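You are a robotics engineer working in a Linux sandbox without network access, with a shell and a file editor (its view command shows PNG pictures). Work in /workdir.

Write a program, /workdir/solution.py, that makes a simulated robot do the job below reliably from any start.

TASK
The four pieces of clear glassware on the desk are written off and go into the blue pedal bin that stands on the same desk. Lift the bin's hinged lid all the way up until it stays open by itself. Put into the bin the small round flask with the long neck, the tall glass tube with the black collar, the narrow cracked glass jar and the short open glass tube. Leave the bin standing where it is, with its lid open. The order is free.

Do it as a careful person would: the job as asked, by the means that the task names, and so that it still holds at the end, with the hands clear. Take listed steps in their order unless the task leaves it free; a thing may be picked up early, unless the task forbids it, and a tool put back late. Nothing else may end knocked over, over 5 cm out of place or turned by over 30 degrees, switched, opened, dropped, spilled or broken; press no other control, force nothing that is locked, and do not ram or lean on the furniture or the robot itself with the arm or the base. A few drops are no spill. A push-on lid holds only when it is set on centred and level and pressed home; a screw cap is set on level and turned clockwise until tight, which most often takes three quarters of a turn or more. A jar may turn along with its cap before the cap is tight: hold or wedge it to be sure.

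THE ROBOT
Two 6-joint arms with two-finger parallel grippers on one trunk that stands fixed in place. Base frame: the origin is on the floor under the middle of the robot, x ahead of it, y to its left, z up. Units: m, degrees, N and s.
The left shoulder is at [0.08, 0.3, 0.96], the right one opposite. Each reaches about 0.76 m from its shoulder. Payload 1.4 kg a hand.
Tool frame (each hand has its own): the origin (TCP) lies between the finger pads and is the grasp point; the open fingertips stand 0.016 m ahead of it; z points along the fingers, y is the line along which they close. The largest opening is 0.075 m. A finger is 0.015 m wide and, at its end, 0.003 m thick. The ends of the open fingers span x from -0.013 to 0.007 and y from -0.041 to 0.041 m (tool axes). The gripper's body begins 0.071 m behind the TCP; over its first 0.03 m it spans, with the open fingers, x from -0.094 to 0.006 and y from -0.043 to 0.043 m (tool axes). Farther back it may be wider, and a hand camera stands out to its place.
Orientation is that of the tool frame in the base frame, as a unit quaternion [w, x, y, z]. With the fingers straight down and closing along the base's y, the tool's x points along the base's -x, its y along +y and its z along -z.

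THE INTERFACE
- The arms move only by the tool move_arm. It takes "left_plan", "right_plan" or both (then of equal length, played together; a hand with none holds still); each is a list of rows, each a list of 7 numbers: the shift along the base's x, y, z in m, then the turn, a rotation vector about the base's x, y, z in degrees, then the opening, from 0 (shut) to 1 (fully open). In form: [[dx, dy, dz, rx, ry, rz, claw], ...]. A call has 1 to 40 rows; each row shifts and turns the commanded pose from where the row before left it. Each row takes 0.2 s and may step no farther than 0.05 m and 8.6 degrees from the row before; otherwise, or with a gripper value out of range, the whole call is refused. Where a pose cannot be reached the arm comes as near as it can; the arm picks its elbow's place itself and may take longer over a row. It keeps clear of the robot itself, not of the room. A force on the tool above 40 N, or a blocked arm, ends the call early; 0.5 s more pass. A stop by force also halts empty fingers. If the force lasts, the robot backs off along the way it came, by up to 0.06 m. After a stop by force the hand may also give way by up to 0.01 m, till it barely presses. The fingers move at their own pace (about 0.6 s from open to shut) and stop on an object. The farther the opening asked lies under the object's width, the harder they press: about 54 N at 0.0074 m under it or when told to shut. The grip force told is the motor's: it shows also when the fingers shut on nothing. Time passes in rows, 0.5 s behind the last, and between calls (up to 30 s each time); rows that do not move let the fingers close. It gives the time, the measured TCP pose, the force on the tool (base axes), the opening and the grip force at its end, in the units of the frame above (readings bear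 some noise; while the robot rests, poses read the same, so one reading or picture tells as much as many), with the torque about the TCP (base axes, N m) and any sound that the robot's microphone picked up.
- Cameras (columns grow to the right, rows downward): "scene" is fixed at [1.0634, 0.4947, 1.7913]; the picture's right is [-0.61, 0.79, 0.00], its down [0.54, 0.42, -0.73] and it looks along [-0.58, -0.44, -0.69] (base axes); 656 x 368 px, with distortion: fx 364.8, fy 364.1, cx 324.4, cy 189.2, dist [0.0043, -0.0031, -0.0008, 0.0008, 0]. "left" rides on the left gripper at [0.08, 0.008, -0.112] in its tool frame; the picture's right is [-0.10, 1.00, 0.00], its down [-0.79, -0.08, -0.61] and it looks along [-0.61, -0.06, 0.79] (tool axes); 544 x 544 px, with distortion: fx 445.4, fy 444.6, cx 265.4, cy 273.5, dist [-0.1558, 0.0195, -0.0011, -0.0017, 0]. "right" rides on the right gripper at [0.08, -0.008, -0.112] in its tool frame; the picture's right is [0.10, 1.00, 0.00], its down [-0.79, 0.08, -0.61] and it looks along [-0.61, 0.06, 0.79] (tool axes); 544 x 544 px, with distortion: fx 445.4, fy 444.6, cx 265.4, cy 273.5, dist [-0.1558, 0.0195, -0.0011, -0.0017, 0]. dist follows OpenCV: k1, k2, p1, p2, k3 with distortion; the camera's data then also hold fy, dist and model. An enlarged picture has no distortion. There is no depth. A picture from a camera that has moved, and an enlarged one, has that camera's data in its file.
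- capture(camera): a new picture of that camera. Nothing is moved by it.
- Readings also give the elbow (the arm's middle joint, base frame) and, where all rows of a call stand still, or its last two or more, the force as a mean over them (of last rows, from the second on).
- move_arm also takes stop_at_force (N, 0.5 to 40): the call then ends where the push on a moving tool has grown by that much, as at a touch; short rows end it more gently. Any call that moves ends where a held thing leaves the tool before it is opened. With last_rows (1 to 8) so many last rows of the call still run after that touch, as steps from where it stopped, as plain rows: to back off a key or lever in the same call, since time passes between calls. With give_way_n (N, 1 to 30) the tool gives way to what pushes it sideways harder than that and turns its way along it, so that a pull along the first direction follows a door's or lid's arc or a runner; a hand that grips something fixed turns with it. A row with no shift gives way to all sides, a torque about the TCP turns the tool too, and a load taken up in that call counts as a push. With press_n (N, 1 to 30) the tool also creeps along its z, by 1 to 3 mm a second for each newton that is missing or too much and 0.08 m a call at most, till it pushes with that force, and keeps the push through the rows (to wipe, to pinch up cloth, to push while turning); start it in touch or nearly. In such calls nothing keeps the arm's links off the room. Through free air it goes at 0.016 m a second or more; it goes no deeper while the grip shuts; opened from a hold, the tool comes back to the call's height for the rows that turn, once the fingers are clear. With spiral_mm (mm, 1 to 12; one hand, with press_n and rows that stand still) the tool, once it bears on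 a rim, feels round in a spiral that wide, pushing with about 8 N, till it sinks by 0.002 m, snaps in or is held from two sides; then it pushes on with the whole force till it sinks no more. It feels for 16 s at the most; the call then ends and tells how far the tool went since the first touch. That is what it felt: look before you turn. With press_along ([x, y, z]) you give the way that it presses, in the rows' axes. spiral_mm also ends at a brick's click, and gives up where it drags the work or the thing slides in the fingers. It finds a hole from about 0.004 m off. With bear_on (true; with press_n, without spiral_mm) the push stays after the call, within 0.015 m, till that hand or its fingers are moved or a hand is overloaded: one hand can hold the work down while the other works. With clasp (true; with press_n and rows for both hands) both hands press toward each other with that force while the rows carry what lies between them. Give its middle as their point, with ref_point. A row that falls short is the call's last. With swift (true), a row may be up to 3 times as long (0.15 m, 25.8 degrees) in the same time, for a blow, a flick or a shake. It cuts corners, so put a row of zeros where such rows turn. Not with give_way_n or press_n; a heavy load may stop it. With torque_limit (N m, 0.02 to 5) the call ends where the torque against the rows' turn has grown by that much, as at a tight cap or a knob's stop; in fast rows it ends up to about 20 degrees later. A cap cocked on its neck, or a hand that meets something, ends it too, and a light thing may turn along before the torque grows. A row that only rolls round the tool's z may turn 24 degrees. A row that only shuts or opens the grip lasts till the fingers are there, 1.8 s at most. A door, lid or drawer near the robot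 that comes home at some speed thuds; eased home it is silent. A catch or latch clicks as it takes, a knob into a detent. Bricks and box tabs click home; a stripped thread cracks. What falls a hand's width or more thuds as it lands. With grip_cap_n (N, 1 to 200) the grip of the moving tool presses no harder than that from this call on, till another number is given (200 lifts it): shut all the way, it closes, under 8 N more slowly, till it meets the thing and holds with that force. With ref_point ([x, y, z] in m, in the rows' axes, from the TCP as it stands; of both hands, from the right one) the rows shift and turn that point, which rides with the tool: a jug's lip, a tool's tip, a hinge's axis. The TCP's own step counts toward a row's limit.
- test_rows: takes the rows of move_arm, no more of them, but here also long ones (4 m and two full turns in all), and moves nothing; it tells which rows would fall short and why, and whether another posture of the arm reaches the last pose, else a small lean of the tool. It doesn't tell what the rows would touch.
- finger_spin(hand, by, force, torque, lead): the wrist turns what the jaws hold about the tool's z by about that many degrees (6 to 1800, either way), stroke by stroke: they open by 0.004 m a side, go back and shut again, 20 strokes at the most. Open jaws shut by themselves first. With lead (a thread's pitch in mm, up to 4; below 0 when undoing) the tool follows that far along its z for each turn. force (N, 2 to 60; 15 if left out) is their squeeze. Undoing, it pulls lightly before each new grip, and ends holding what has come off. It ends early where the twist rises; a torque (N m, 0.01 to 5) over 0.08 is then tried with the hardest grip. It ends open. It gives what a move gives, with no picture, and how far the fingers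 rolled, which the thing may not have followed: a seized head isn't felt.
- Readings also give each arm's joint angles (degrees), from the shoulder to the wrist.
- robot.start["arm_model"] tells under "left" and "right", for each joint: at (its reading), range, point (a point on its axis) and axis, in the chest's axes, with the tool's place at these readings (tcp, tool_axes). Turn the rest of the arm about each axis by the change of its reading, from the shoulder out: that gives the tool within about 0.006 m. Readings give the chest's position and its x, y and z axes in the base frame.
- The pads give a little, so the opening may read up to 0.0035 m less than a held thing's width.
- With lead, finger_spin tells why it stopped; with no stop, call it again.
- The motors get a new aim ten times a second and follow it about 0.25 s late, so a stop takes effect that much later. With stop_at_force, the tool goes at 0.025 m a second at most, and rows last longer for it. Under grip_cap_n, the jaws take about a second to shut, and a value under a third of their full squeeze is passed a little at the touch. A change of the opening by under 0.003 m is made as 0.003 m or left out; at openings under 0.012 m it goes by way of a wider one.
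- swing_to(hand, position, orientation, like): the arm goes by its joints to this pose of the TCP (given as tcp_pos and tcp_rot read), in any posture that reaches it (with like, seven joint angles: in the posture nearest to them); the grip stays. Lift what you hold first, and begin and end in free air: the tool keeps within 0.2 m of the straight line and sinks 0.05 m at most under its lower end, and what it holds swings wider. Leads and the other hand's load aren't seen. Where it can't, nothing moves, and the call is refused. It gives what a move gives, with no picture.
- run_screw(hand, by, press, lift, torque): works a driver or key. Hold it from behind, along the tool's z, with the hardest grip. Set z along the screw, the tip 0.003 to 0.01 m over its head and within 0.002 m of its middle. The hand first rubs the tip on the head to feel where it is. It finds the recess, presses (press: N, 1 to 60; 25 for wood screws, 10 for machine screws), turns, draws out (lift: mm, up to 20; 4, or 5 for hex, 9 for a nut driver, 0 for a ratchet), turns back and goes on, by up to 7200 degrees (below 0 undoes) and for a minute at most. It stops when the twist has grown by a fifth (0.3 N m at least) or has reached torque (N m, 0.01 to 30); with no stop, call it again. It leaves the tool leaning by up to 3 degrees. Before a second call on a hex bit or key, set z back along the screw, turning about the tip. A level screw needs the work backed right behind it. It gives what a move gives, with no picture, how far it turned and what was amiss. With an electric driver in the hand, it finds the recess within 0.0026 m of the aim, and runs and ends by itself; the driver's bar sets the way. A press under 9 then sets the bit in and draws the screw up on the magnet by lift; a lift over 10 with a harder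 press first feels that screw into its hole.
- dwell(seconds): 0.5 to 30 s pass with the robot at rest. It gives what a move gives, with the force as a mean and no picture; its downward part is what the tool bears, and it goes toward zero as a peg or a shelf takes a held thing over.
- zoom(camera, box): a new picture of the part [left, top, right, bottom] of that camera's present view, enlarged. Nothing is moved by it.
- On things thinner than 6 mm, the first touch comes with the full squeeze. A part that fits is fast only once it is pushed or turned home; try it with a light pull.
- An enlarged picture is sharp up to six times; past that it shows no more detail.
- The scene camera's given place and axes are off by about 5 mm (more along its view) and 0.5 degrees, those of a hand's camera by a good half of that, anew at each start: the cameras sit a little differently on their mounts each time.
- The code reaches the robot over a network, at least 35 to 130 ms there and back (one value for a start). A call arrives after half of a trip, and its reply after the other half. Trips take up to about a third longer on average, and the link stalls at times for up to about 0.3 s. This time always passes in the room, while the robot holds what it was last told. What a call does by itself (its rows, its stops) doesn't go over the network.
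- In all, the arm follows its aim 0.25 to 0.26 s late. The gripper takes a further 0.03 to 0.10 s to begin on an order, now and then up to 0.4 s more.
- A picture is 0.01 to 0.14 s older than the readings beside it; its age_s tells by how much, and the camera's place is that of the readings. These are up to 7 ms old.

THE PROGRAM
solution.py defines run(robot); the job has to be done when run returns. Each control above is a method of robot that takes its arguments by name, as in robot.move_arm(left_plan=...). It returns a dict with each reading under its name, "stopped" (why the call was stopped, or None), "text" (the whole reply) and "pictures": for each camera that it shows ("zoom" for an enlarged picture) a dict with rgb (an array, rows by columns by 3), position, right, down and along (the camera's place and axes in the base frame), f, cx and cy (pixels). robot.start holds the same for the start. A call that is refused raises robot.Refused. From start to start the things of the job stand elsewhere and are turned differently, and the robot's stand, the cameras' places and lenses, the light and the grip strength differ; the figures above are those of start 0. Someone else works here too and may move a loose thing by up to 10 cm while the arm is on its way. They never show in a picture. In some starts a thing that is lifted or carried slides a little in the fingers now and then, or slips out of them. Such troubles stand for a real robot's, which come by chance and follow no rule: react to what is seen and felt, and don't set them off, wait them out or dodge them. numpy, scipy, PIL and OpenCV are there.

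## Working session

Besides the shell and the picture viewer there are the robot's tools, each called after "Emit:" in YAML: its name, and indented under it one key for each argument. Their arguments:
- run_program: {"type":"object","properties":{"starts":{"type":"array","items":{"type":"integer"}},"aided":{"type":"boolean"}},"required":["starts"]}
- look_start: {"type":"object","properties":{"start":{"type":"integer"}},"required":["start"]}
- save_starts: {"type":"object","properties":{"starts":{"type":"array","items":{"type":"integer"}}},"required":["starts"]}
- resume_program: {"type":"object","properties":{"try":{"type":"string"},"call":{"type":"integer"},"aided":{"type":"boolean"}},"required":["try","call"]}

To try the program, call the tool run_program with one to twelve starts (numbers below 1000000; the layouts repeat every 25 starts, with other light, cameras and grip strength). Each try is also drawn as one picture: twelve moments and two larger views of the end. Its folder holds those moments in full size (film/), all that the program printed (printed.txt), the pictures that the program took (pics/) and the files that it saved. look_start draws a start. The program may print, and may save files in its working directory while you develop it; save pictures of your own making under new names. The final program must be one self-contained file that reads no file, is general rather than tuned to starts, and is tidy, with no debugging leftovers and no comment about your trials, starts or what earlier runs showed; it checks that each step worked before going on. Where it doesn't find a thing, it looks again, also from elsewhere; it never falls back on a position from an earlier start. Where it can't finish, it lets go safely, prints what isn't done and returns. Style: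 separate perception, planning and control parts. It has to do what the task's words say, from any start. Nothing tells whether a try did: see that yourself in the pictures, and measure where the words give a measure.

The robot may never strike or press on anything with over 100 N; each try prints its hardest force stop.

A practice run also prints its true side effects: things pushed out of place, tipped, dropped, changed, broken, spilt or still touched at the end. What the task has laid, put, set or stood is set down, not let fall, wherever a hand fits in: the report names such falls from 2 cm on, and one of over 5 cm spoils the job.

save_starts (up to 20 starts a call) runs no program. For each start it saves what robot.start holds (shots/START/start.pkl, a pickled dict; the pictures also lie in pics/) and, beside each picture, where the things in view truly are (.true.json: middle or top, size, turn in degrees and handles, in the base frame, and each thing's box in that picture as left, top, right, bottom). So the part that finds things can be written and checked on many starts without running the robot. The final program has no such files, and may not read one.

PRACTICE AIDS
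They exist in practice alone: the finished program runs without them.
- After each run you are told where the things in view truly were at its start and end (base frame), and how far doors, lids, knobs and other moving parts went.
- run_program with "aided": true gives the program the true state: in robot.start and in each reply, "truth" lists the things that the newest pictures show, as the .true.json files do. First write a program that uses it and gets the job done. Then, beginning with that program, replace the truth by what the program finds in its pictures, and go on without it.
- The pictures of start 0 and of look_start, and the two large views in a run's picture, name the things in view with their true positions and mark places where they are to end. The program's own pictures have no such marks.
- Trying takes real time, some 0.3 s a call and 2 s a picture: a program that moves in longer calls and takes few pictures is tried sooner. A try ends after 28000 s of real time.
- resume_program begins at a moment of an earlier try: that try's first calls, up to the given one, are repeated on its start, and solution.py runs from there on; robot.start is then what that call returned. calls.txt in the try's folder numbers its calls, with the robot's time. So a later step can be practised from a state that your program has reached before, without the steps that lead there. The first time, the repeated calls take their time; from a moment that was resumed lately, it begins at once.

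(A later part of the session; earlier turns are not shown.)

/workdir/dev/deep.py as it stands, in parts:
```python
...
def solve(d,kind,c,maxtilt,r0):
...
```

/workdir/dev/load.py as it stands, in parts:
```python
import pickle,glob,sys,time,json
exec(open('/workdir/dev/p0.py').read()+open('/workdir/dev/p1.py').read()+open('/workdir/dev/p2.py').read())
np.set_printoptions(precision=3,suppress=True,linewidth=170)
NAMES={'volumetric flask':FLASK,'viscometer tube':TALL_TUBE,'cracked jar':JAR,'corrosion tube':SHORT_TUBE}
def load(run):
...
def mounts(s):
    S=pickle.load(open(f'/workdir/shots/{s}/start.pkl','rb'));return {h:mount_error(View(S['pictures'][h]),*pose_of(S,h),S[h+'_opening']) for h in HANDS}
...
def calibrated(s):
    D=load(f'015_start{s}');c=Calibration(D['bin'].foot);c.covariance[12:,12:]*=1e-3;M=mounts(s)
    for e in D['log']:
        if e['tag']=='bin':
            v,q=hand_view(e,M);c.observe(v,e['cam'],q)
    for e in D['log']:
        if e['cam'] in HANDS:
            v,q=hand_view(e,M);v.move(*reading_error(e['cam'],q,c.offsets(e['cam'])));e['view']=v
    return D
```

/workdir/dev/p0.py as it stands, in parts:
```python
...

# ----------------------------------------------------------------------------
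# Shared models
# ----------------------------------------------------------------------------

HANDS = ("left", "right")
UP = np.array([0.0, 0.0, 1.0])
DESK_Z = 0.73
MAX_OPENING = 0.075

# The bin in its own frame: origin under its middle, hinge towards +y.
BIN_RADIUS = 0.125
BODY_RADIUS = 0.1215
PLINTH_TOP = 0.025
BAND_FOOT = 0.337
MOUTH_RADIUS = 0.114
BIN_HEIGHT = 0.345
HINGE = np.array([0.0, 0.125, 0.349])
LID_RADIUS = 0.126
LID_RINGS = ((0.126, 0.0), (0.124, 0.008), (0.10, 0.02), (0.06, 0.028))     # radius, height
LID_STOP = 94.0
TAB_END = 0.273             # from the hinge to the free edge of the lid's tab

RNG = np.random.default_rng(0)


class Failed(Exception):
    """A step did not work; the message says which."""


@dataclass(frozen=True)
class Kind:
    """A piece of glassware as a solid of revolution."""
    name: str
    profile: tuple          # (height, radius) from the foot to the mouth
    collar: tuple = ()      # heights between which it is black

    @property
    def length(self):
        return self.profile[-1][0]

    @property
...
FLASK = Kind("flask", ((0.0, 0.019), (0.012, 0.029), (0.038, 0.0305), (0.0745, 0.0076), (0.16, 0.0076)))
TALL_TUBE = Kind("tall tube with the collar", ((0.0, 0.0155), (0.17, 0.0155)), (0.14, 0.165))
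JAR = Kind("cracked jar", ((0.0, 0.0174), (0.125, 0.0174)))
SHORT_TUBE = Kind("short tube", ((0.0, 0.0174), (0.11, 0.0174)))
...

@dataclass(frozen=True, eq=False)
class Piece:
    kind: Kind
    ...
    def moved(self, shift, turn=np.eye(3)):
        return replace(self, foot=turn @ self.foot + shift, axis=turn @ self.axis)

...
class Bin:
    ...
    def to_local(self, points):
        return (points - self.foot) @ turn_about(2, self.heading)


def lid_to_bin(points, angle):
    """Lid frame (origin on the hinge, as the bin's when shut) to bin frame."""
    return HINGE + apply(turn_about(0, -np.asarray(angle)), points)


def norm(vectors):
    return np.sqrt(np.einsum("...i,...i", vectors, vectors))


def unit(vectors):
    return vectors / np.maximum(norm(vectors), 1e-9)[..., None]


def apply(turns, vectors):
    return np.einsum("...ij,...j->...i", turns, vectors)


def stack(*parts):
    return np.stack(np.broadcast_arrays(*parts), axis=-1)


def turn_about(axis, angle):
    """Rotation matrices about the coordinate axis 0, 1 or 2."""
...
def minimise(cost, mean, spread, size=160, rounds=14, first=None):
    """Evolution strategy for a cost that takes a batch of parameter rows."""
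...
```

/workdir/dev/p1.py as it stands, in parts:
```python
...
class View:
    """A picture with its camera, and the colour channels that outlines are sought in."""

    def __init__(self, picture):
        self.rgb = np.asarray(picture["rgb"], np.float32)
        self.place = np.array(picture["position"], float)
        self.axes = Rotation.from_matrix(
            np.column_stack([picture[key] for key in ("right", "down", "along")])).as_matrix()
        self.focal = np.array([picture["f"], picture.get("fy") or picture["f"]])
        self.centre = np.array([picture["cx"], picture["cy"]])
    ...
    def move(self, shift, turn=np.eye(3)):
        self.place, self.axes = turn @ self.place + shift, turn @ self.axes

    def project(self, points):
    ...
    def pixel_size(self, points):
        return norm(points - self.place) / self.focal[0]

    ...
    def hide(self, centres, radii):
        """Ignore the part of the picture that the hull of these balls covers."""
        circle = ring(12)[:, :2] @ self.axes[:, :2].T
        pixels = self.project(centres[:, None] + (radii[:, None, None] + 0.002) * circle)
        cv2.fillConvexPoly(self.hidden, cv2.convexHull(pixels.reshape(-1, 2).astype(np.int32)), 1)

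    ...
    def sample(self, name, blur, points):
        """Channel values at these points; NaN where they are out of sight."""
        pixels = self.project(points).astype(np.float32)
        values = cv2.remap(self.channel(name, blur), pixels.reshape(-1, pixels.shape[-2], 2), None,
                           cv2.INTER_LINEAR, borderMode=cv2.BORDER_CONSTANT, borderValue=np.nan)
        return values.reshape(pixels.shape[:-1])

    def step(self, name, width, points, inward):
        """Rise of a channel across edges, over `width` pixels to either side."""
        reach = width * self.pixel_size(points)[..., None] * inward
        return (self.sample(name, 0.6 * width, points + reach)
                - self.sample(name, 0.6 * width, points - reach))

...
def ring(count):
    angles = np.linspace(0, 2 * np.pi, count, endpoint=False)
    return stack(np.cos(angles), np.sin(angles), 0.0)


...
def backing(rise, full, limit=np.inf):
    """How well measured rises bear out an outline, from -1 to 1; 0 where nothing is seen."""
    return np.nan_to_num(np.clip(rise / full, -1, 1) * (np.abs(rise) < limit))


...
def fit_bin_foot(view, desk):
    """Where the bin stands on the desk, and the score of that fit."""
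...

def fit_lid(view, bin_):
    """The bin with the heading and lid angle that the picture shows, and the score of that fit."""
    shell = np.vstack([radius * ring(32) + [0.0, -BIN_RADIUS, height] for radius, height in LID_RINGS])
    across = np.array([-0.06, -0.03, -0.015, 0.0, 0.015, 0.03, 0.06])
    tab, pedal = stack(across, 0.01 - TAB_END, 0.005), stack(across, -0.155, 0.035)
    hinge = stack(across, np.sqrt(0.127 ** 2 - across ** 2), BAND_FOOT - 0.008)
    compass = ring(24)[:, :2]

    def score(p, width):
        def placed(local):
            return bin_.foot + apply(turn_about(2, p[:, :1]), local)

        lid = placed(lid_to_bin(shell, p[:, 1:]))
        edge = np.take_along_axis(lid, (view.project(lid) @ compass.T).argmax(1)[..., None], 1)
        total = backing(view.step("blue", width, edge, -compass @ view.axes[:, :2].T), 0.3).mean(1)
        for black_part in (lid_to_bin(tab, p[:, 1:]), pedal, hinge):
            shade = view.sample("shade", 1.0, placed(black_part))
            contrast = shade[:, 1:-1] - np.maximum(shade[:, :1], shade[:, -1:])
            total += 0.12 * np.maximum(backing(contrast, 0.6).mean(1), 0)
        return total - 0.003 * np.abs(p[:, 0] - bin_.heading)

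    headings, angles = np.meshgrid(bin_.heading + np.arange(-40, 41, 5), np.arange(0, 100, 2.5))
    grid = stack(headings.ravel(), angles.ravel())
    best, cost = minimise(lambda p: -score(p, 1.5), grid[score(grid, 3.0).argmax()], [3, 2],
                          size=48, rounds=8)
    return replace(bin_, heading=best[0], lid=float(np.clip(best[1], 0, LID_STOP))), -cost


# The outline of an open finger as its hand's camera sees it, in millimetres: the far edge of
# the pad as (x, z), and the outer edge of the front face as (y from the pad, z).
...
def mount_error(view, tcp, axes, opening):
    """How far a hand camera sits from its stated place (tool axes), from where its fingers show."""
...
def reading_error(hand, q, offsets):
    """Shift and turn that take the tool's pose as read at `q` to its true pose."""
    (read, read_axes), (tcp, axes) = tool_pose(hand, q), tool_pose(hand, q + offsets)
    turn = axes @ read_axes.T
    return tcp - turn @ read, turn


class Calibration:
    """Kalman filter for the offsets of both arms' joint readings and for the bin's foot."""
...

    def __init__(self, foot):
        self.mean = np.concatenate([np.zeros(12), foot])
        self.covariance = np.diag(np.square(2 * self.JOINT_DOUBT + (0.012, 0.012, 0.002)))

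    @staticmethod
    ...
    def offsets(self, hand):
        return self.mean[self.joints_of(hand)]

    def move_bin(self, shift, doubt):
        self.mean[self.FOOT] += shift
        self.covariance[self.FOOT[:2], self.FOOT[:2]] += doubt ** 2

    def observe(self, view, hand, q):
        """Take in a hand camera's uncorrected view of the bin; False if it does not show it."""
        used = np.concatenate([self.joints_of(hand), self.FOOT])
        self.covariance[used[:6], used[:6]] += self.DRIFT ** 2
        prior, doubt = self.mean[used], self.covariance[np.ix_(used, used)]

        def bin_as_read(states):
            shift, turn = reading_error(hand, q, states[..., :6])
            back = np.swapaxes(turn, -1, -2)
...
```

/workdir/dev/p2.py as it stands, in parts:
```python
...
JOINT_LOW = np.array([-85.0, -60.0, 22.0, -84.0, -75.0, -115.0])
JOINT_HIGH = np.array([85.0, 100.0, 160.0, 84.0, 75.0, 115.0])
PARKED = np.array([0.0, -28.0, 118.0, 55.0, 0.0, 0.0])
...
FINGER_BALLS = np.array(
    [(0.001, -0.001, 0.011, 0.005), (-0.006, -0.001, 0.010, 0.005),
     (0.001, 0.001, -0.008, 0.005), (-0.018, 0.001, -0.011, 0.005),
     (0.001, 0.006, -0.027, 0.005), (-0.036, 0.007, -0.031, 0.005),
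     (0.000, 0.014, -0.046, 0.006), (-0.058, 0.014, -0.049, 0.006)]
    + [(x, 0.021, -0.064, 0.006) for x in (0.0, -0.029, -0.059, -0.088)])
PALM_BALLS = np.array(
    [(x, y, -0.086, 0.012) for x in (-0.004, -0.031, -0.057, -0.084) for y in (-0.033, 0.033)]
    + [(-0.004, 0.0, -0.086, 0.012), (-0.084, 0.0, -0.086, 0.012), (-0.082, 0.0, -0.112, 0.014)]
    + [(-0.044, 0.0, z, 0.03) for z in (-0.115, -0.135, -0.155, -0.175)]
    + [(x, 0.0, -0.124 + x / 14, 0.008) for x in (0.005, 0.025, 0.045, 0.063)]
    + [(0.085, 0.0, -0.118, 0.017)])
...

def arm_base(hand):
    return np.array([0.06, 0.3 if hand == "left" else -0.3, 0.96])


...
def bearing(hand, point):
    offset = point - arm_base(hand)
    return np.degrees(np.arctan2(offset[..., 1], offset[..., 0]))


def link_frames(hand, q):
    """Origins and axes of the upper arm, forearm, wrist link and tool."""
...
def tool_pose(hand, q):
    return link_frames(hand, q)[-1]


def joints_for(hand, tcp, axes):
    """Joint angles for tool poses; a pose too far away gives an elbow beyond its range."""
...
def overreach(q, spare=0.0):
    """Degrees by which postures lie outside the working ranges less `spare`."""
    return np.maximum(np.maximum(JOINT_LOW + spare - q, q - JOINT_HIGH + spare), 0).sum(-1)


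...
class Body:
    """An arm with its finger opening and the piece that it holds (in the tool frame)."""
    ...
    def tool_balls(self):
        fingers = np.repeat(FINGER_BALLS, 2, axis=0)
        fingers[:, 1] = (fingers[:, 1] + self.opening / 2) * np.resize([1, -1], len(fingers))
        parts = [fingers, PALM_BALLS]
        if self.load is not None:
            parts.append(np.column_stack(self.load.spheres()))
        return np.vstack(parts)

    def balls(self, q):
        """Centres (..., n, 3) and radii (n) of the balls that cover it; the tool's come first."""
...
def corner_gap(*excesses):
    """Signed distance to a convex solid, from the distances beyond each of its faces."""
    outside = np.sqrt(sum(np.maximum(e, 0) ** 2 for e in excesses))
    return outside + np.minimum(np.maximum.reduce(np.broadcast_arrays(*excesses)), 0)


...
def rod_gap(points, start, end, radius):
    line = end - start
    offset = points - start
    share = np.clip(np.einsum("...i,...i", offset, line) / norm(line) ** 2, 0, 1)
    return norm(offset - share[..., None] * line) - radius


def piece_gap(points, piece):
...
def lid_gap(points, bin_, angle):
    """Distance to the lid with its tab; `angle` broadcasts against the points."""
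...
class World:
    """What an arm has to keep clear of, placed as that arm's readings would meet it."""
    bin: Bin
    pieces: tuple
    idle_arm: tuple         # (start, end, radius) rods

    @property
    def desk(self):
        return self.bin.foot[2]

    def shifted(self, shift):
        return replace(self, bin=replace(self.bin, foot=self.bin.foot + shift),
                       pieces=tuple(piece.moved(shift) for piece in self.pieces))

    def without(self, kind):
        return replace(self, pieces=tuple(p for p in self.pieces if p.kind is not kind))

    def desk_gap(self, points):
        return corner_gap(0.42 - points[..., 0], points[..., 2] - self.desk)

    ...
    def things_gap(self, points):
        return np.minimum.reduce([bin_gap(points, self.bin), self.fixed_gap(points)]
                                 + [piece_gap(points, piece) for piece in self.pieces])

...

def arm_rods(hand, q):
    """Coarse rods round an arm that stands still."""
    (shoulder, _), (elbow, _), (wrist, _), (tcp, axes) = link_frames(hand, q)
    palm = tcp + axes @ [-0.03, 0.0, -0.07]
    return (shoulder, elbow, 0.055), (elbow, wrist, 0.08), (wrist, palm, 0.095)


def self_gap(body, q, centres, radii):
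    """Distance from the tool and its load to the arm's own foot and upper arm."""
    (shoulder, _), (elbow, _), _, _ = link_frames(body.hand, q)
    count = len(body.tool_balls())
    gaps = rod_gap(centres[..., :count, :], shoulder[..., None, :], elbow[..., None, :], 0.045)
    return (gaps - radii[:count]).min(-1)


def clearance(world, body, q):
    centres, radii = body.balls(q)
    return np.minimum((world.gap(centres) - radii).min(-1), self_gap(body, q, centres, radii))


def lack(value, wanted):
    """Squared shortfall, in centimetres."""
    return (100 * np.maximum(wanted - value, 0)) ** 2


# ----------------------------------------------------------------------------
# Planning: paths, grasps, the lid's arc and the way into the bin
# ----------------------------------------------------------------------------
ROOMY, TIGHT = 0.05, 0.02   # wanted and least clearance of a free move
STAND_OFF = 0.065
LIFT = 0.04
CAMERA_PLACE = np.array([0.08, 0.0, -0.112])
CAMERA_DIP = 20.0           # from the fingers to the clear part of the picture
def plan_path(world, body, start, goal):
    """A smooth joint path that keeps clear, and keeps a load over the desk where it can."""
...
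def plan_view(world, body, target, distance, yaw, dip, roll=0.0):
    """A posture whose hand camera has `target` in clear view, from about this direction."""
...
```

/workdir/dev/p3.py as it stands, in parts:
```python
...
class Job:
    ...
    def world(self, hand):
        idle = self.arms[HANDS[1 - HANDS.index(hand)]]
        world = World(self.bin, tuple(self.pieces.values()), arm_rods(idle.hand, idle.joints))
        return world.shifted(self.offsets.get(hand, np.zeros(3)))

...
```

```bash
cd /workdir; cp dev/p2.py dev/p2_old.py; python3 - <<'E'
s=open('dev/p2.py').read()
a=s.index('@dataclass(frozen=True, eq=False)\nclass Grasp');b=s.index('@dataclass(frozen=True, eq=False)\nclass LidStroke')
lid=s[b:]
head=s[:a]
head=head.replace("# Planning: paths, grasps, the lid's arc and the way into the bin","# Planning: free moves, views and the lid's arc")
head=head.replace("STAND_OFF = 0.065\nLIFT = 0.04\n","")
x=head.index('def arm_rods');y=head.index('def self_gap')
head=head[:x]+'''def arm_rods(body, q):
    """Coarse rods (start, end, radius) round an arm, without its load."""
    (shoulder, _), (elbow, fore), (wrist, link), (tcp, axes) = link_frames(body.hand, q)
    rods = [(shoulder, elbow, 0.055), (elbow + fore @ [-0.04, 0.0, 0.0], wrist, 0.055),
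            (wrist, wrist + link @ [-0.05, 0.0, 0.074], 0.045)]
    for start, end, radius in (((0.0, 0.0, 0.0), (-0.035, 0.0, -0.055), body.opening / 2 + 0.014),
                               ((-0.07, 0.0, -0.085), (-0.018, 0.0, -0.085), 0.048),
                               ((-0.044, 0.0, -0.11), (-0.044, 0.0, -0.19), 0.04),
                               ((0.0, 0.0, -0.124), (0.085, 0.0, -0.118), 0.02)):
        rods.append((tcp + axes @ start, tcp + axes @ end, radius))
    return tuple(rods)


'''+head[y:]
head=head.replace('"""What an arm has to keep clear of, placed as that arm\'s readings would meet it."""','"""What an arm has to keep clear of."""')
x=head.index('    def shifted(self');y=head.index('    def without(self')
head=head[:x]+head[y:]
head=head.replace('''def arm_base(hand):''','''def other_hand(hand):
    return HANDS[1 - HANDS.index(hand)]


def arm_base(hand):''')
new='''

# ----------------------------------------------------------------------------
# Planning: grasps, the way down into the bin, and the routes that join them
# ----------------------------------------------------------------------------

PAD = np.array([-0.002, 0.0, 0.007])        # middle of the fingertips' pads
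STAND_OFF = 0.06
LIFT = 0.035
SLANTS = (-15.0, 0.0, 15.0, 30.0, 45.0, 60.0)


@dataclass(frozen=True)
class Hold:
    """How a piece sits between the fingertips."""
    slant: float            # of its free end from the fingers' direction, towards the camera
    overhang: float = 0.007     # of its held end beyond the pads' middle
    by_foot: bool = False

    def load(self, kind):
        free = turn_about(1, self.slant)[:, 2]
        end = PAD - self.overhang * free
        return Piece(kind, end, free) if self.by_foot else Piece(kind, end + kind.length * free, -free)

    def body(self, hand, kind):
        height = self.overhang if self.by_foot else kind.length - self.overhang
        return Body(hand, 2 * kind.radius(height), self.load(kind))


def frame_round(axis):
    """Axes whose z is `axis`."""
    across = unit(np.cross([0.3, 0.9, 0.3], axis))
    return np.stack([across, np.cross(axis, across), axis], -1)


def grasp_pose(load, middle, axis, spin):
    """Tool poses, spun about a piece with this middle and axis, that hold it as `load`."""
    axes = frame_round(axis) @ turn_about(2, spin) @ frame_round(load.axis).T
    return middle - axes @ load.middle, axes


def held(piece, tcp, axes):
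    """The piece in the frame of a tool at this pose."""
    return piece.moved(-axes.T @ tcp, axes.T)


@dataclass(frozen=True, eq=False)
class Grasp:
    hand: str
    hold: Hold
    axes: np.ndarray
    cost: float

    def pose(self, piece, back=0.0):
        """The tool's pose for the piece as last seen, drawn `back` along the fingers."""
        load = self.hold.load(piece.kind)
        axes = Rotation.from_rotvec(np.cross(self.axes @ load.axis, piece.axis)).as_matrix() @ self.axes
        return piece.middle - axes @ load.middle - back * axes[:, 2], axes


def plan_grasp(world, hand, piece, hold):
    """The best way to take a piece off the desk in this hold; None if there is none."""
    others, body = world.without(piece.kind), Body(hand)
    tcp, axes = grasp_pose(hold.load(piece.kind), piece.middle, piece.axis, np.arange(0, 360, 4))
    way = [tcp - share * STAND_OFF * axes[..., 2] for share in (0.0, 0.5, 1.0)] + [tcp + LIFT * UP]
    q = joints_for(hand, np.stack(way, 1), axes[:, None])
    reached = overreach(q, 3).max(1) == 0
    if not reached.any():
        return None
    q, axes = q[reached], axes[reached]
    centres, radii = body.balls(q)
    desk = others.desk_gap(centres) - radii + 0.005
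    desk[..., :2 * len(FINGER_BALLS)] += 0.02
    rest = np.minimum(others.things_gap(centres), lid_gap(centres, world.bin, world.bin.lid)) - radii
    own = (piece_gap(centres, piece) - radii)[..., 2 * len(FINGER_BALLS):]
    gaps = np.minimum(np.minimum(desk, rest).min((1, 2)), own.min((1, 2)) + 0.015)
    costs = lack(gaps, 0.04) + overreach(q, 14).max(1) ** 2 / 40 + np.square(q[:, 0, 4:] / 70).sum(1)
    best = costs.argmin()
    return Grasp(hand, hold, axes[best], costs[best]) if gaps[best] > 0.012 else None


def plan_spot(world, hand, piece, hold):
    """A free place on the desk, nearer than the piece, from which it can be taken in this hold."""
    foot = world.bin.foot
    side = np.sign(piece.foot[1] - foot[1])
    near_edge = min([foot[0] - BIN_RADIUS] + [p.middle[0] for p in world.pieces]) + 0.025
    others, found = world.without(piece.kind), []
    for x in near_edge + np.arange(0.0, 0.1, 0.025):
        for y in foot[1] + side * np.arange(0.2, 0.4, 0.025):
            spot = Piece(piece.kind, np.array([x, y, world.desk]))
            room = others.things_gap(spot.middle)
            grasp = plan_grasp(others, hand, spot, hold) if room > 0.06 else None
            if grasp:
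                found.append((grasp.cost + lack(room, 0.1) / 4, spot))
    return [spot for _, spot in sorted(found, key=lambda pair: pair[0])]


def refine_path(residuals, knots, stiffness, between=4):
    """Damped Gauss-Newton for a smooth joint path whose postures each have their own residuals."""
    count = len(knots)
    marks = np.linspace(0, count - 1, between * (count - 1) + 1)
    blend = np.maximum(1 - np.abs(marks[:, None] - np.arange(count)), 0)
    steps = np.kron(np.diff(np.eye(count), axis=0), np.diag(stiffness))
    smooth = steps.T @ steps

    def total(knots):
        return np.square(residuals(blend @ knots)).sum() + knots.ravel() @ smooth @ knots.ravel()

    damping, cost = 0.05, total(knots)
    for _ in range(60):
        values = residuals(blend @ knots + np.vstack([np.zeros(6), 0.01 * np.eye(6)])[:, None])
        slopes = np.einsum("mk,imr->kimr", blend, (values[1:] - values[0]) / 0.01).reshape(knots.size, -1)
        normal, gradient = smooth + slopes @ slopes.T, slopes @ values[0].ravel() + smooth @ knots.ravel()
        for _ in range(8):
            trial = knots - np.linalg.solve(normal + damping * np.eye(knots.size), gradient).reshape(-1, 6)
            if (value := total(trial)) < cost:
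                break
            damping *= 4
        else:
            break
        knots, cost, gain, damping = trial, value, cost - value, damping / 3
        if gain < 1e-4 * cost:
            break
    return blend @ knots


def funnel_gaps(bin_, body, q):
    """Clearance of each ball of an arm whose tool has to be over or inside the bin's mouth."""
    centres, radii = body.balls(q)
    local = bin_.to_local(centres)
    out = np.hypot(local[..., 0], local[..., 1])
    beside = np.where(np.arange(len(radii)) < len(body.tool_balls()), -1.0, out - BIN_RADIUS)
    wall = corner_gap(np.maximum(beside, MOUTH_RADIUS - out), local[..., 2] - BIN_HEIGHT)
    return np.minimum(wall, lid_gap(centres, bin_, bin_.lid)) - radii


def lowest_point(body, q):
    """The middle of the load's lower end, and the height of its lowest point."""
    tcp, axes = tool_pose(body.hand, q)
    middle, axis, kind = tcp + axes @ body.load.middle, axes @ body.load.axis, body.load.kind
    end = middle - np.sign(axis[..., 2:]) * axis * kind.length / 2
    return end, end[..., 2] - kind.radius(0.0) * np.hypot(axis[..., 0], axis[..., 1])


@dataclass(frozen=True, eq=False)
class Descent:
    path: np.ndarray        # from over the mouth to the place of release
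    shortfall: float        # of the load from the bin's floor
    gap: float

    @property
    def cost(self):
        return 250 * self.shortfall + lack(self.shortfall, 0.0) + 10 * lack(self.gap, 0.006)


def plan_descent(bin_, body, roll, taken=()):
    """Lower the load as near to the bin's floor as the arm gets, clear of the places `taken`."""
    floor = bin_.foot[2] + BIN_FLOOR

    def residuals(q):
        end, level = lowest_point(body, q)
        ends = np.zeros(level.shape + (2 + len(taken),))
        ends[..., 0, 0] = (level[..., 0] - bin_.foot[2] - BIN_HEIGHT - 0.03) / 0.003
        ends[..., -1, 1] = (level[..., -1] - floor + 0.002) / DEPTH_WEIGHT
        for i, place in enumerate(taken):
            ends[..., -6:, 2 + i] = np.maximum(0.06 - norm((end[..., -6:, :] - place)[..., :2]), 0) / 0.03
        squeeze = np.logaddexp(0, (WANTED_GAP - funnel_gaps(bin_, body, q)) / 0.004)
        limits = np.maximum(JOINT_LOW + 1.5 - q, 0) + np.maximum(q - JOINT_HIGH + 1.5, 0)
        return np.concatenate([squeeze, ends, limits], -1)

    t = np.linspace(0, 1, 12)
    knots = stack(bearing(body.hand, bin_.foot), 5 + 58 * t ** 0.7, 55 - 20 * t, 0.0, 0.0, roll)
    knots[:, 3] = 125 + 35 * t - knots[:, 1] - knots[:, 2]
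    path = refine_path(residuals, knots, np.array([0.4, 0.22, 0.16, 0.2, 0.2, 0.12]))
    dense = np.linspace(path[:-1], path[1:], 3)
    return Descent(path, max(lowest_point(body, path[-1])[1] - floor, 0.0),
                   funnel_gaps(bin_, body, dense).min())


@dataclass(frozen=True, eq=False)
class Meeting:
    """Where one hand offers a piece, and how the other takes it."""
    offer: np.ndarray       # the giving arm's posture
    grasp: Grasp


def plan_meeting(world, giver, hold):
    """Pass the giver's load to the other hand, low over the desk if that can be; or None."""
    taker, kind = Body(other_hand(giver.hand)), giver.load.kind
    load, room = hold.load(kind), replace(world, idle_arm=())
    opened = Body(giver.hand, giver.opening + 0.03)

    def measures(p):
        tcp, axes = tool_pose(giver.hand, p[:, :6])
        middle = tcp + axes @ giver.load.middle
        goal, turn = grasp_pose(load, middle, axes @ giver.load.axis, p[:, 6])
        giving = joints_for(giver.hand, np.stack([tcp, tcp - STAND_OFF * axes[..., 2]]), axes)
        taking = joints_for(taker.hand, np.stack([goal, goal - STAND_OFF * turn[..., 2]]), turn)
        centres, radii = taker.balls(taking[0])
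        apart = np.minimum.reduce([(rod_gap(centres, start[:, None], end[:, None], radius) - radii).min(1)
                                   for start, end, radius in arm_rods(opened, giving[0])])
        free = np.minimum(clearance(room, giver, giving[0]), clearance(room, taker, taking).min(0))
        twist = np.hypot(np.cross(giver.load.middle, axes[:, 2])[:, 1], np.cross(load.middle, turn[:, 2])[:, 1])
        return np.concatenate([giving, taking]), apart, free, middle, twist, turn

    def cost(p):
        q, apart, free, middle, twist, _ = measures(p)
        return (overreach(q, 12).sum(0) ** 2 / 60 + 2 * lack(apart, 0.025) + lack(free, 0.05)
                + 0.03 * lack(middle[:, 0], world.bin.foot[0] - 0.1) + 8 * (middle[:, 2] - world.desk)
                + np.square(twist / 0.05))

    found, inward = [], -np.sign(arm_base(giver.hand)[1])
    for roll in (-90.0, 0.0, 90.0):
        mean = [30 * inward, 25.0, 100.0, 10.0, 0.0, roll, 0.0]
        best, value = minimise(cost, mean, [20, 25, 25, 40, 35, 40, 120], size=150, rounds=25, first=2000)
        q, apart, free, *_, turn = measures(best[None])
        if overreach(q, 3).max() == 0 and apart[0] > 0.005 and free[0] > 0.03:
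            found.append(Meeting(q[0, 0], Grasp(taker.hand, hold, turn[0], value)))
    return min(found, key=lambda meeting: meeting.grasp.cost, default=None)
'''
open('dev/p2.py','w').write(head+lid.rstrip()+'\n'+new)
s=open('dev/p0.py').read()
s=s.replace("BIN_HEIGHT = 0.345","BIN_HEIGHT = 0.345\nBIN_FLOOR = 0.023\nDEPTH_WEIGHT=0.005;WANTED_GAP=0.010")
open('dev/p0.py','w').write(s)
E
cat >> dev/load.py <<'E'
def layout(s):
    t=json.load(open(f'/workdir/shots/{s}/pics/000_scene.true.json'))['things']
    b=[x for x in t if x['name']=='broken glass bin'][0]
    return Bin(np.array([*b['centre'][:2],DESK_Z])),tuple(Piece(NAMES[x['name']],np.array([*x['centre'][:2],DESK_Z])) for x in t if x['name'] in NAMES)
def world_of(b,ps,h): return World(b,ps,arm_rods(Body(other_hand(h)),PARKED))
E
cat > dev/t.py <<'E'
exec(open('/workdir/dev/load.py').read())
for xy in((.59,.15),(.59,.05),(.59,0),(.64,.05)):
    b=Bin(np.array([*xy,.73]),0,94.)
    for k in(SHORT_TUBE,FLASK):
        t=time.time()
        for roll in(-110,-50,50,110):
            R=[plan_descent(b,Hold(s).body('left',k),roll) for s in SLANTS];print(xy,k.name[:5],roll,' '.join('%3.0f/%2.0f(%4.0f)'%(d.shortfall*1000,d.gap*1000,d.path[-1,5]) for d in R))
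print((time.time()-t)/24)
E
python3 dev/t.py
```

```text
(0.59, 0.15) short -110   7/ 6(-114)   7/ 7(-114)   6/ 7(-114)   7/ 6(-114)  10/ 5( -58)  13/ 4( -63)
(0.59, 0.15) short -50   7/ 6(-114)   7/ 7(-114)   6/ 7(-114)   9/ 5( -49)  10/ 5( -47)  13/ 4( -45)
(0.59, 0.15) short 50   7/ 6( 114)   7/ 6( 114)   6/ 7( 114)   9/ 5(  50)  10/ 5(  42)  13/ 4(  42)
(0.59, 0.15) short 110   7/ 6( 114)   7/ 6( 114)   6/ 7( 114)   9/ 5(  52)  10/ 5(  58)  13/ 4(  60)
(0.59, 0.15) flask -110   0/14(-114)   0/13(-114)   0/ 9(-114)   0/ 3(-114)   0/10( -50) 273/-58( -14)
(0.59, 0.15) flask -50   0/15(-114)   0/13(-114)   0/ 9(-114)   0/ 2( -44)   0/10( -39)   0/16( -30)
(0.59, 0.15) flask 50   0/12(  96)   0/ 8(  96)   0/ 4( 114)   0/ 6(  45)   0/13(  38)   0/16(  29)
(0.59, 0.15) flask 110   0/14( 114)   0/10( 114)   0/ 4( 114)   0/ 6(  45)   0/13(  52)   0/17(  54)
(0.59, 0.05) short -110  19/ 3(-114)  18/ 3(-114)  19/ 3(-114)  22/ 2(-114)  25/ 1( -95)  27/ 1( -56)
(0.59, 0.05) short -50  19/ 3(-114)  18/ 3(-114)  19/ 3(-114)  24/ 0( -53)  24/ 1( -52)  26/ 0( -51)
(0.59, 0.05) short 50  19/ 3( 114)  19/ 4( 114)  20/ 3( 114)  23/ 2(  54)  24/ 1(  51)  27/ 1(  49)
(0.59, 0.05) short 110  19/ 3( 114)  18/ 3( 114)  19/ 3( 114)  22/ 2( 114)  27/ 1( 106)  26/ 1(  56)
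(0.59, 0.05) flask -110   0/ 5(-114)   0/ 5(-114)   0/-1(-114)   0/-9( -58)   0/ 0( -45)   1/11( -50)
(0.59, 0.05) flask -50   0/ 5(-114)   0/ 5(-114)   0/-4(-114)   0/-14( -54)   0/-0( -43)   1/11( -43)
(0.59, 0.05) flask 50   0/ 4( 114)   0/-4( 114)   0/-6( 114)   0/-5(  51)   0/ 9(  42)   2/10( -22)
(0.59, 0.05) flask 110   0/ 5( 114)   0/-3( 114)   0/-8( 114)   0/-4(  47)   0/10(  43)   1/11(  46)
(0.59, 0) short -110  31/-1(-114)  31/-0(-114)  32/ 0(-114)  35/-1(-112)  35/-1( -50)  37/-1( -48)
(0.59, 0) short -50  32/-1(-114)  32/ 1(-114)  33/-0(-114)  36/-6( -50)  35/-1( -48)  37/-1( -47)
(0.59, 0) short 50  31/-1( 114)  30/-1( 114)  37/-7(  59)  35/-1(  51)  36/-1(  48)  37/-1(  44)
(0.59, 0) short 110  31/-1( 114)  31/-0( 114)  32/-0( 114)  36/-2( 113)  35/-1(  50)  37/-1(  47)
(0.59, 0) flask -110   3/-4(-114)   2/-6(-114)   2/-10(-114)   2/-23( -52)   6/-10( -44)   7/ 8( -44)
(0.59, 0) flask -50   3/-5(-114)   2/-8(-114)   2/-13(-114)   2/-16( -54)   6/-7( -45)   7/ 8( -43)
(0.59, 0) flask 50   6/-15( 111)   4/-9( 114)   2/-13( 114)   2/-10(  56)   6/ 4(  44)   7/ 8(  39)
(0.59, 0) flask 110   6/-2( 114)   3/-9( 114)   2/-15( 114)   2/-8(  49)   7/ 5(  40)   7/ 8(  39)
(0.64, 0.05) short -110  46/-16(-114)  47/-14(-114)  48/-14(-105)  46/-11( -47)  48/-10( -44)  49/-10( -40)
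(0.64, 0.05) short -50  46/-16(-114)  46/-15(-114)  49/-14(-104)  47/-11( -47)  48/-10( -42)  50/-10( -38)
(0.64, 0.05) short 50  47/-16( 114)  47/-16( 114)  47/-15( 111)  57/-21( 110)  48/-10(  40)  50/-10(  37)
(0.64, 0.05) short 110  48/-15( 114)  47/-14( 114)  51/-14( 114)  52/-13(  93)  50/-9(  41)  50/-10(  39)
(0.64, 0.05) flask -110  26/-11(-115)  20/-14(-114)  12/-23( -93)  18/-22( -46)  22/-15( -37)  22/-3( -35)
(0.64, 0.05) flask -50  50/-9(-115)  20/-14(-114)  15/-23( -95)  11/-24( -53)  18/-13( -38)  21/-3( -35)
(0.64, 0.05) flask 50  34/-18( 105)  38/-18( 116)  15/-24(  84)  15/-17(  48)  19/-6(  40)  22/-3(  35)
(0.64, 0.05) flask 110  26/-21( 114)  20/-21( 114)  17/-16( 106)  15/-15(  45)  22/-3(  36)  22/-3(  34)
0.1861000955104828
```

```bash
cd /workdir; cp dev/p3.py dev/p3_old.py; cat > dev/p1b.py <<'E'


# ----------------------------------------------------------------------------
# Perception: the robot's cameras
# ----------------------------------------------------------------------------

def read_pose(reading, hand):
    w, x, y, z = reading[hand + "_tcp_rot"]
    return np.array(reading[hand + "_tcp_pos"]), Rotation.from_quat([x, y, z, w]).as_matrix()


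class Eyes:
    """Takes pictures, and keeps the estimate of the bin and of the cameras' errors."""

    def __init__(self, robot):
        self.robot = robot
        start = robot.start
        self.mounts = {hand: mount_error(View(start["pictures"][hand]), *read_pose(start, hand),
                                         start[hand + "_opening"]) for hand in HANDS}
        self.calibration = Calibration()
        self.scene = None           # the latest picture of the scene camera
        self.scene_foot = None      # the bin's foot as that camera places it
        self.heading = self.lid = 0.0

    @property
    def bin(self):
        return Bin(self.calibration.foot, self.heading, self.lid)

    def take(self, camera):
        return View(self.robot.capture(camera=camera)["pictures"][camera])

    def watch_bin(self, other_views=()):
        """Follow the bin and its lid in the scene camera; gives how far the bin has moved."""
        view = self.take("scene")
        foot, score = fit_bin_foot(view, DESK_Z)
        if score < 0.15:
            raise Failed("the scene camera does not show the bin")
        moved = 0.0 if self.scene_foot is None else norm(foot - self.scene_foot)
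        if self.scene_foot is None:
            self.calibration.place_bin(foot, 0.012)
            self.scene_foot = foot
        elif moved > 0.0025:
            self.calibration.place_bin(self.bin.foot + foot - self.scene_foot, 0.001 + 0.05 * moved)
            self.scene_foot = foot
        view.move(self.bin.foot - foot)
        self.scene = view
        seen, score = fit_lid([view, *other_views], self.bin)
        if score > 0.2:
            self.heading, self.lid = seen.heading, seen.lid
        return moved

    def raw_view(self, arm):
        """The hand camera's picture, placed by the arm's readings, with the hand masked out."""
        view, (tcp, axes) = self.take(arm.hand), read_pose(arm.reading, arm.hand)
        view.move(axes @ self.mounts[arm.hand])
        balls = arm.body.tool_balls()[:2 * len(FINGER_BALLS)]
        for finger in (balls[0::2], balls[1::2]):
            view.hide(tcp + finger[:, :3] @ axes.T, finger[:, 3] - 0.002)
        view.hidden[int(0.76 * len(view.hidden)):] = 1
        return view

    def corrected(self, view, arm):
        view.move(*reading_error(arm.hand, arm.read_joints, self.calibration.offsets(arm.hand)))
        return view

    def hand_view(self, arm):
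        return self.corrected(self.raw_view(arm), arm)

    def sight_bin(self, arm):
        """Refine the calibration from this hand's view of the bin; gives the view, or None."""
        view = self.raw_view(arm)
        if self.calibration.observe(view, arm.hand, arm.read_joints, self.lid > 80):
            return self.corrected(view, arm)
        return None

    def overview(self, low, high):
        """The scene camera's picture, enlarged round the box between two corners."""
        corners = stack(*np.meshgrid(*zip(low, high))).reshape(-1, 3)
        pixels = np.clip(self.scene.project(corners), 0, self.scene.rgb.shape[1::-1])
        box = [int(edge) for edge in (*pixels.min(0), *pixels.max(0))]
        if min(box[2] - box[0], box[3] - box[1]) < 20:
            return self.scene
        view = View(self.robot.zoom(camera="scene", box=box)["pictures"]["zoom"])
        view.move(self.bin.foot - self.scene_foot)
        return view
E
python3 - <<'E'
s=open('/workdir/dev/p1.py').read()
s=s.replace('''    def __init__(self, foot):
        self.mean = np.concatenate([np.zeros(12), foot])
        self.covariance = np.diag(np.square(2 * self.JOINT_DOUBT + (0.012, 0.012, 0.002)))
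''','''    def __init__(self):
        self.mean = np.append(np.zeros(14), DESK_Z)
        self.covariance = np.diag(np.square(2 * self.JOINT_DOUBT + (0.0, 0.0, 0.002)))
''')
s=s.replace('''    def move_bin(self, shift, doubt):
        self.mean[self.FOOT] += shift
''','''    def place_bin(self, foot, doubt):
        self.mean[self.FOOT] = foot
''')
# lid fit over several views
a=s.index('def fit_lid');b=s.index('# The outline of an open finger')
s=s[:a]+'''def lid_score(view, foot, headings, angles, width):
    """Agreement of the picture with the lid's blue outline and the black tab, pedal and hinge."""
    def placed(local):
        return foot + apply(turn_about(2, headings), local)

    shell = np.vstack([radius * ring(32) + [0.0, -BIN_RADIUS, height] for radius, height in LID_RINGS])
    lid, compass = placed(lid_to_bin(shell, angles)), ring(24)[:, :2]
    edge = np.take_along_axis(lid, (view.project(lid) @ compass.T).argmax(1)[..., None], 1)
    score = backing(view.step("blue", width, edge, -compass @ view.axes[:, :2].T), 0.3).mean(1)
    across = np.array([-0.06, -0.03, -0.015, 0.0, 0.015, 0.03, 0.06])
    for black_part in (lid_to_bin(stack(across, 0.01 - TAB_END, 0.005), angles),
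                       stack(across, -0.155, 0.035),
                       stack(across, np.sqrt(0.127 ** 2 - across ** 2), BAND_FOOT - 0.008)):
        shade = view.sample("shade", 1.0, placed(black_part))
        contrast = shade[:, 1:-1] - np.maximum(shade[:, :1], shade[:, -1:])
        score += 0.12 * np.maximum(backing(contrast, 0.6).mean(1), 0)
    return score


def fit_lid(views, bin_):
    """The bin with the heading and lid angle that the pictures show, and the score of that fit."""
    def cost(p, reach):
        scores = [lid_score(view, bin_.foot, p[:, :1], p[:, 1:], reach / view.pixel_size(bin_.foot + HINGE))
                  for view in views]
        return 0.003 * np.abs(p[:, 0] - bin_.heading) - sum(scores)

    headings, angles = np.meshgrid(bin_.heading + np.arange(-40, 41, 5), np.arange(0, 100, 2.5))
    grid = stack(headings.ravel(), angles.ravel())
    best, value = minimise(lambda p: cost(p, 0.004), grid[cost(grid, 0.008).argmin()], [3, 2],
                           size=48, rounds=8)
    return replace(bin_, heading=best[0], lid=float(np.clip(best[1], 0, LID_STOP))), -value


'''+s[b:]
s=s.replace("def observe(self, view, hand, q):","def observe(self, view, hand, q, lid_open):")
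open('/workdir/dev/p1.py','w').write(s)
s=open('/workdir/dev/load.py').read()
s=s.replace("open('/workdir/dev/p1.py').read()+","open('/workdir/dev/p1.py').read()+open('/workdir/dev/p1b.py').read()+").replace("c=Calibration(D['bin'].foot);c.covariance[12:,12:]*=1e-3","c=Calibration();c.place_bin(D['bin'].foot,.0003)").replace("c.observe(v,e['cam'],q)","c.observe(v,e['cam'],q,False)")
open('/workdir/dev/load.py','w').write(s)
E
cat > dev/p3.py <<'E'


# ----------------------------------------------------------------------------
# Control: one arm
# ----------------------------------------------------------------------------

FREE_STEP, NEAR_STEP, TOUCH_STEP = 0.03, 0.014, 0.008   # metres a row
GRIP_FORCE = 30.0


class Arm:
    """Moves one arm through true poses, making up for the errors of its readings."""

    def __init__(self, robot, hand, calibration):
        self.robot, self.hand, self.calibration = robot, hand, calibration
        self.reading = robot.start
        self.command = read_pose(self.reading, hand)
        self.claw = min(self.opening / MAX_OPENING, 1.0)
        self.load = None

    @property
    def read_joints(self):
        return joints_for(self.hand, *read_pose(self.reading, self.hand))

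    @property
    def joints(self):
        return self.read_joints + self.calibration.offsets(self.hand)

    @property
    def pose(self):
        return tool_pose(self.hand, self.joints)

    @property
    def opening(self):
        return self.reading[self.hand + "_opening"]

    @property
    def body(self):
        return Body(self.hand, self.opening, self.load)

    def send(self, rows, **options):
        for first in range(0, len(rows), 40):
            plan = [[*map(float, row), float(self.claw)] for row in rows[first:first + 40]]
            self.reading = self.robot.move_arm(**{self.hand + "_plan": plan}, **options)
            if self.reading["stopped"]:
                self.command = read_pose(self.reading, self.hand)
                raise Failed(f"the {self.hand} arm stopped: {self.reading['stopped']}")

    def follow(self, path, step, exact=False):
        """Pass through these postures at `step` a row, easing in and out.

        An `exact` move keeps the lead that the command has over the soft arm.
        """
        places, turns = tool_pose(self.hand, path - self.calibration.offsets(self.hand))
        if exact:
            place, axes = read_pose(self.reading, self.hand)
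            places, turns = places + self.command[0] - place, self.command[1] @ axes.T @ turns
        places = np.vstack([self.command[0], places])
        turns = Rotation.from_matrix(np.concatenate([self.command[1][None], turns]))
        swings = (turns[1:] * turns[:-1].inv()).as_rotvec(degrees=True)
        rows = np.maximum(norm(np.diff(places, axis=0)) / step, norm(swings) / (200 * step))
        progress = np.concatenate([[0], np.cumsum(rows + 1e-6)])
        count = int(progress[-1]) + 3
        pace = np.minimum(np.minimum(np.arange(count), np.arange(count)[::-1]) + 1, 3)
        marks = np.concatenate([[0], np.cumsum(pace) / pace.sum()]) * progress[-1]
        places = np.column_stack([np.interp(marks, progress, column) for column in places.T])
        turns = Slerp(progress, turns)(marks)
        self.command = places[-1], turns[-1].as_matrix()
        self.send(np.hstack([np.diff(places, axis=0),
                             (turns[1:] * turns[:-1].inv()).as_rotvec(degrees=True)]))

    def travel(self, world, goal):
        """Go to a posture by a planned path."""
        self.follow(plan_path(world, self.body, self.joints, goal)[1:], FREE_STEP)
        if norm(self.pose[0] - tool_pose(self.hand, goal)[0]) > 0.035:
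            raise Failed(f"the {self.hand} arm did not arrive")

    def slide(self, tcp, axes=None, step=NEAR_STEP, exact=True):
        """Go straight to a pose."""
        axes = self.pose[1] if axes is None else axes
        self.follow(joints_for(self.hand, tcp[None], axes[None]), step, exact)

    def set_opening(self, opening):
        self.claw = float(np.clip(opening / MAX_OPENING, 0, 1))
        self.send(np.zeros((6, 6)), grip_cap_n=GRIP_FORCE)
E
cat > dev/x.py <<'E'

import pickle,atexit
np.set_printoptions(precision=3,suppress=True,linewidth=170)
NAMES={'volumetric flask':FLASK,'viscometer tube':TALL_TUBE,'cracked jar':JAR,'corrosion tube':SHORT_TUBE}
LOG=[];atexit.register(lambda:pickle.dump(LOG,open('log.pkl','wb')))
def truth(robot):
    return {t['name']:t for t in robot.capture(camera='scene')['truth']}
def keep(tag,v,**kw): LOG.append(dict(tag=tag,view={**v.__dict__,'channels':{},'rgb':v.rgb.astype(np.uint8)},**kw))
def run(robot):
    S=pickle.load(open('/workdir/shots/3/start.pkl','rb'));rs=robot.start;robot.start=S;eyes=Eyes(robot);robot.start=rs
    arms={h:Arm(robot,h,eyes.calibration) for h in HANDS};eyes.watch_bin();print(eyes.bin,eyes.mounts)
    T=truth(robot);pieces={k:Piece(k,np.array([*T[n]['centre'][:2],DESK_Z])) for n,k in NAMES.items()};print(T['broken glass bin']['centre'])
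    def world(h): o=arms[other_hand(h)];return World(eyes.bin,tuple(pieces.values()),arm_rods(o.body,o.joints))
    arms['right'].travel(world('right'),PARKED)
    h='left';arm=arms[h];arm.set_opening(.075)
    for dy,dip,roll,z in((0,10,0,.3),(25,35,70,.33),(-20,45,-70,.33),(0,70,0,.345),(0,80,90,.345)):
        t=eyes.bin.foot+z*UP
        try: arm.travel(world(h),plan_view(world(h),arm.body,t,.36 if dip<60 else .25,bearing(h,t)+dy,dip,roll))
        except Failed as e: print(e);continue
        v=eyes.sight_bin(arm) if dip<60 else eyes.hand_view(arm);print(v is not None,eyes.calibration.dbg[:3],eyes.calibration.offsets(h),eyes.bin.foot);keep('bin',v or eyes.hand_view(arm),foot=eyes.bin.foot)
    def probe(path,tag,body,stride=2):
        b0=np.array(truth(robot)['broken glass bin']['centre'])
        for i in range(0,len(path)-1,stride):
            arm.follow(path[i+1:i+1+stride],TOUCH_STEP,True);g=funnel_gaps(eyes.bin,body,arm.joints);goal=path[min(i+stride,len(path)-1)]
            if g.min()<0.02 or i>len(path)-8:
                b=np.array(truth(robot)['broken glass bin']['centre']);k=np.argsort(g)[:3]
                print(tag,i,'err',((arm.pose[0]-tool_pose(h,goal)[0])*1000).round(),'lead',((arm.command[0]-read_pose(arm.reading,h)[0])*1000).round(),'z %.3f'%arm.pose[0][2],'gap',k,(g[k]*1000).round(),'bin',((b-b0)*1000).round()[:2],arm.reading[h+'_force'])
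                if norm(b-b0)>0.004 or norm(arm.command[0]-read_pose(arm.reading,h)[0])>0.03: break
        keep(tag,eyes.hand_view(arm),foot=eyes.bin.foot);arm.follow(path[:i+1][::-1],NEAR_STEP);eyes.watch_bin()
    global WANTED_GAP,DEPTH_WEIGHT
    arm.set_opening(.035)
    for sl,roll,wg in((0,110,0.0),(60,50,0.0),(0,110,-0.008),(60,50,-0.008)):
        WANTED_GAP=wg;body=Hold(sl).body(h,SHORT_TUBE);body=replace(body,load=body.load.moved(body.load.axis*0.02));d=plan_descent(eyes.bin,body,roll);print('plan',sl,roll,d.shortfall,d.gap,d.path[-1])
        arm.travel(world(h),d.path[0]);keep('entry',eyes.hand_view(arm),foot=eyes.bin.foot);probe(d.path,f'{sl}',Body(h,.035))
    arm.travel(world(h),PARKED)
E
cat dev/p0.py dev/p1.py dev/p1b.py dev/p2.py dev/p3.py dev/x.py > solution.py; python3 -c "
exec(open('solution.py').read().split('import pickle')[0]);print(len(Body('left').tool_balls()),len(FINGER_BALLS)*2,len(PALM_BALLS))"
```

```text
44 24 20
```

Emit:
resume_program:
  try: "runs/010_start3"
  call: 33
  aided: true

```text
start 3: the program crashed; ended at 266 s after 180 calls; force stops 0; side effects: none; picture: runs/016_start3/film.png
truly, at the start (base frame, m): broken glass bin lid middle [0.59, -0.001, 1.093], turned to -0.0 degrees (shut 0.0, open 94.0); cracked jar middle [0.5, 0.214, 0.792], turned -137.0 degrees; broken glass bin middle [0.59, 0.0, 0.902], turned 0.0 degrees; volumetric flask middle [0.503, -0.203, 0.81], turned 109.0 degrees; corrosion tube middle [0.74, 0.316, 0.785], turned 114.0 degrees; viscometer tube middle [0.571, -0.352, 0.815], turned -51.0 degrees; broken glass bin pedal middle [0.59, -0.15, 0.769], turned to -0.0 degrees (shut 0.0, open 6.0)
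truly, at the end (base frame, m): broken glass bin lid middle [0.591, 0.145, 1.205], turned to 91.1 degrees (shut 0.0, open 94.0); cracked jar middle [0.5, 0.214, 0.792], turned -137.0 degrees; broken glass bin middle [0.59, 0.003, 0.902], turned -1.0 degrees; volumetric flask middle [0.503, -0.203, 0.81], turned 109.0 degrees; corrosion tube middle [0.74, 0.316, 0.785], turned 114.0 degrees; viscometer tube middle [0.571, -0.352, 0.815], turned -51.0 degrees; broken glass bin pedal middle [0.588, -0.147, 0.769], turned to -0.0 degrees (shut 0.0, open 6.0)
truly, parts that move: broken glass bin lid turns from 0 (shut) to 94 (open) degrees: -0 at the start, -0 to 94 on the way, 91.1 at the end; broken glass bin pedal turns from 0 (shut) to 6 (open) degrees: -0 at the start, -0 to -0 on the way, -0 at the end
9 gap [43 55 54] [ 9. 23. 25.] bin [0. 0.] [-2.2, 0.9, -1.1]
60 22 err [-0. -1.  0.] lead [ 1.  1. -2.] z 1.054 gap [43 54 55] [ 4. 22. 23.] bin [0. 0.] [-7.1, 5.2, -2.6]
60 24 err [ 0. -1. -6.] lead [0. 2. 4.] z 1.035 gap [43 15 54] [ 5. 20. 20.] bin [0. 0.] [8.9, -5.5, 2.9]
60 26 err [-1.  1.  5.] lead [ 1.  1. -1.] z 1.033 gap [43 54 53] [ 4. 18. 19.] bin [0. 0.] [-1.2, 0.6, -0.9]
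60 28 err [ 3. -1. -1.] lead [-1.  2.  1.] z 1.013 gap [43 23 53] [ 5.  9. 17.] bin [0. 0.] [5.2, -1.6, 2.1]
60 30 err [2. 0. 9.] lead [-4.  1. -8.] z 1.010 gap [43 23 53] [ 3.  7. 14.] bin [0. 0.] [5.4, -3.1, 2.5]
60 32 err [ -2.   2. -10.] lead [-2. -1.  3.] z 0.974 gap [23 43 30] [1. 2. 5.] bin [0. 0.] [9.8, -4.8, 2.0]
60 34 err [-1.  1. -4.] lead [-1. -2.  7.] z 0.964 gap [43 23 30] [1. 2. 6.] bin [0. 0.] [6.2, -3.8, 0.7]
60 36 err [1. 1. 7.] lead [-1. -3. -0.] z 0.957 gap [43 23 30] [1. 1. 6.] bin [0. 0.] [-3.3, 1.6, -1.9]
60 38 err [ -0.   1. -11.] lead [-1. -3. 11.] z 0.922 gap [43 23 30] [1. 1. 6.] bin [0. 0.] [9.9, -6.2, 0.9]
60 40 err [11. -6. 24.] lead [-12.   2. -13.] z 0.917 gap [23 43 30] [-0.  1.  4.] bin [-1.  0.] [1.3, 0.0, -1.4]
Traceback (most recent call last):
  File "solution.py", line 1314, in run
    arm.travel(world(h),d.path[0]);keep('entry',eyes.hand_view(arm),foot=eyes.bin.foot);probe(d.path,f'{sl}',Body(h,.035))
                                                                                        ~~~~~^^^^^^^^^^^^^^^^^^^^^^^^^^^^^
  File "solution.py", line 1304, in probe
    arm.follow(path[i+1:i+1+stride],TOUCH_STEP,True);g=funnel_gaps(eyes.bin,body,arm.joints);goal=path[min(i+stride,len(path)-1)]
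    ~~~~~~~~~~^^^^^^^^^^^^^^^^^^^^^^^^^^^^^^^^^^^^^^
  File "solution.py", line 1264, in follow
    self.send(np.hstack([np.diff(places, axis=0),
    ~~~~~~~~~^^^^^^^^^^^^^^^^^^^^^^^^^^^^^^^^^^^^
  File "solution.py", line 1242, in send
    raise Failed(f"the {self.hand} arm stopped: {self.reading['stopped']}")
<run_path>.Failed: the left arm stopped: stopped in row 10 (left hand): the arm was blocked (forearm on something outside); the commanded pose is now the measured one
```

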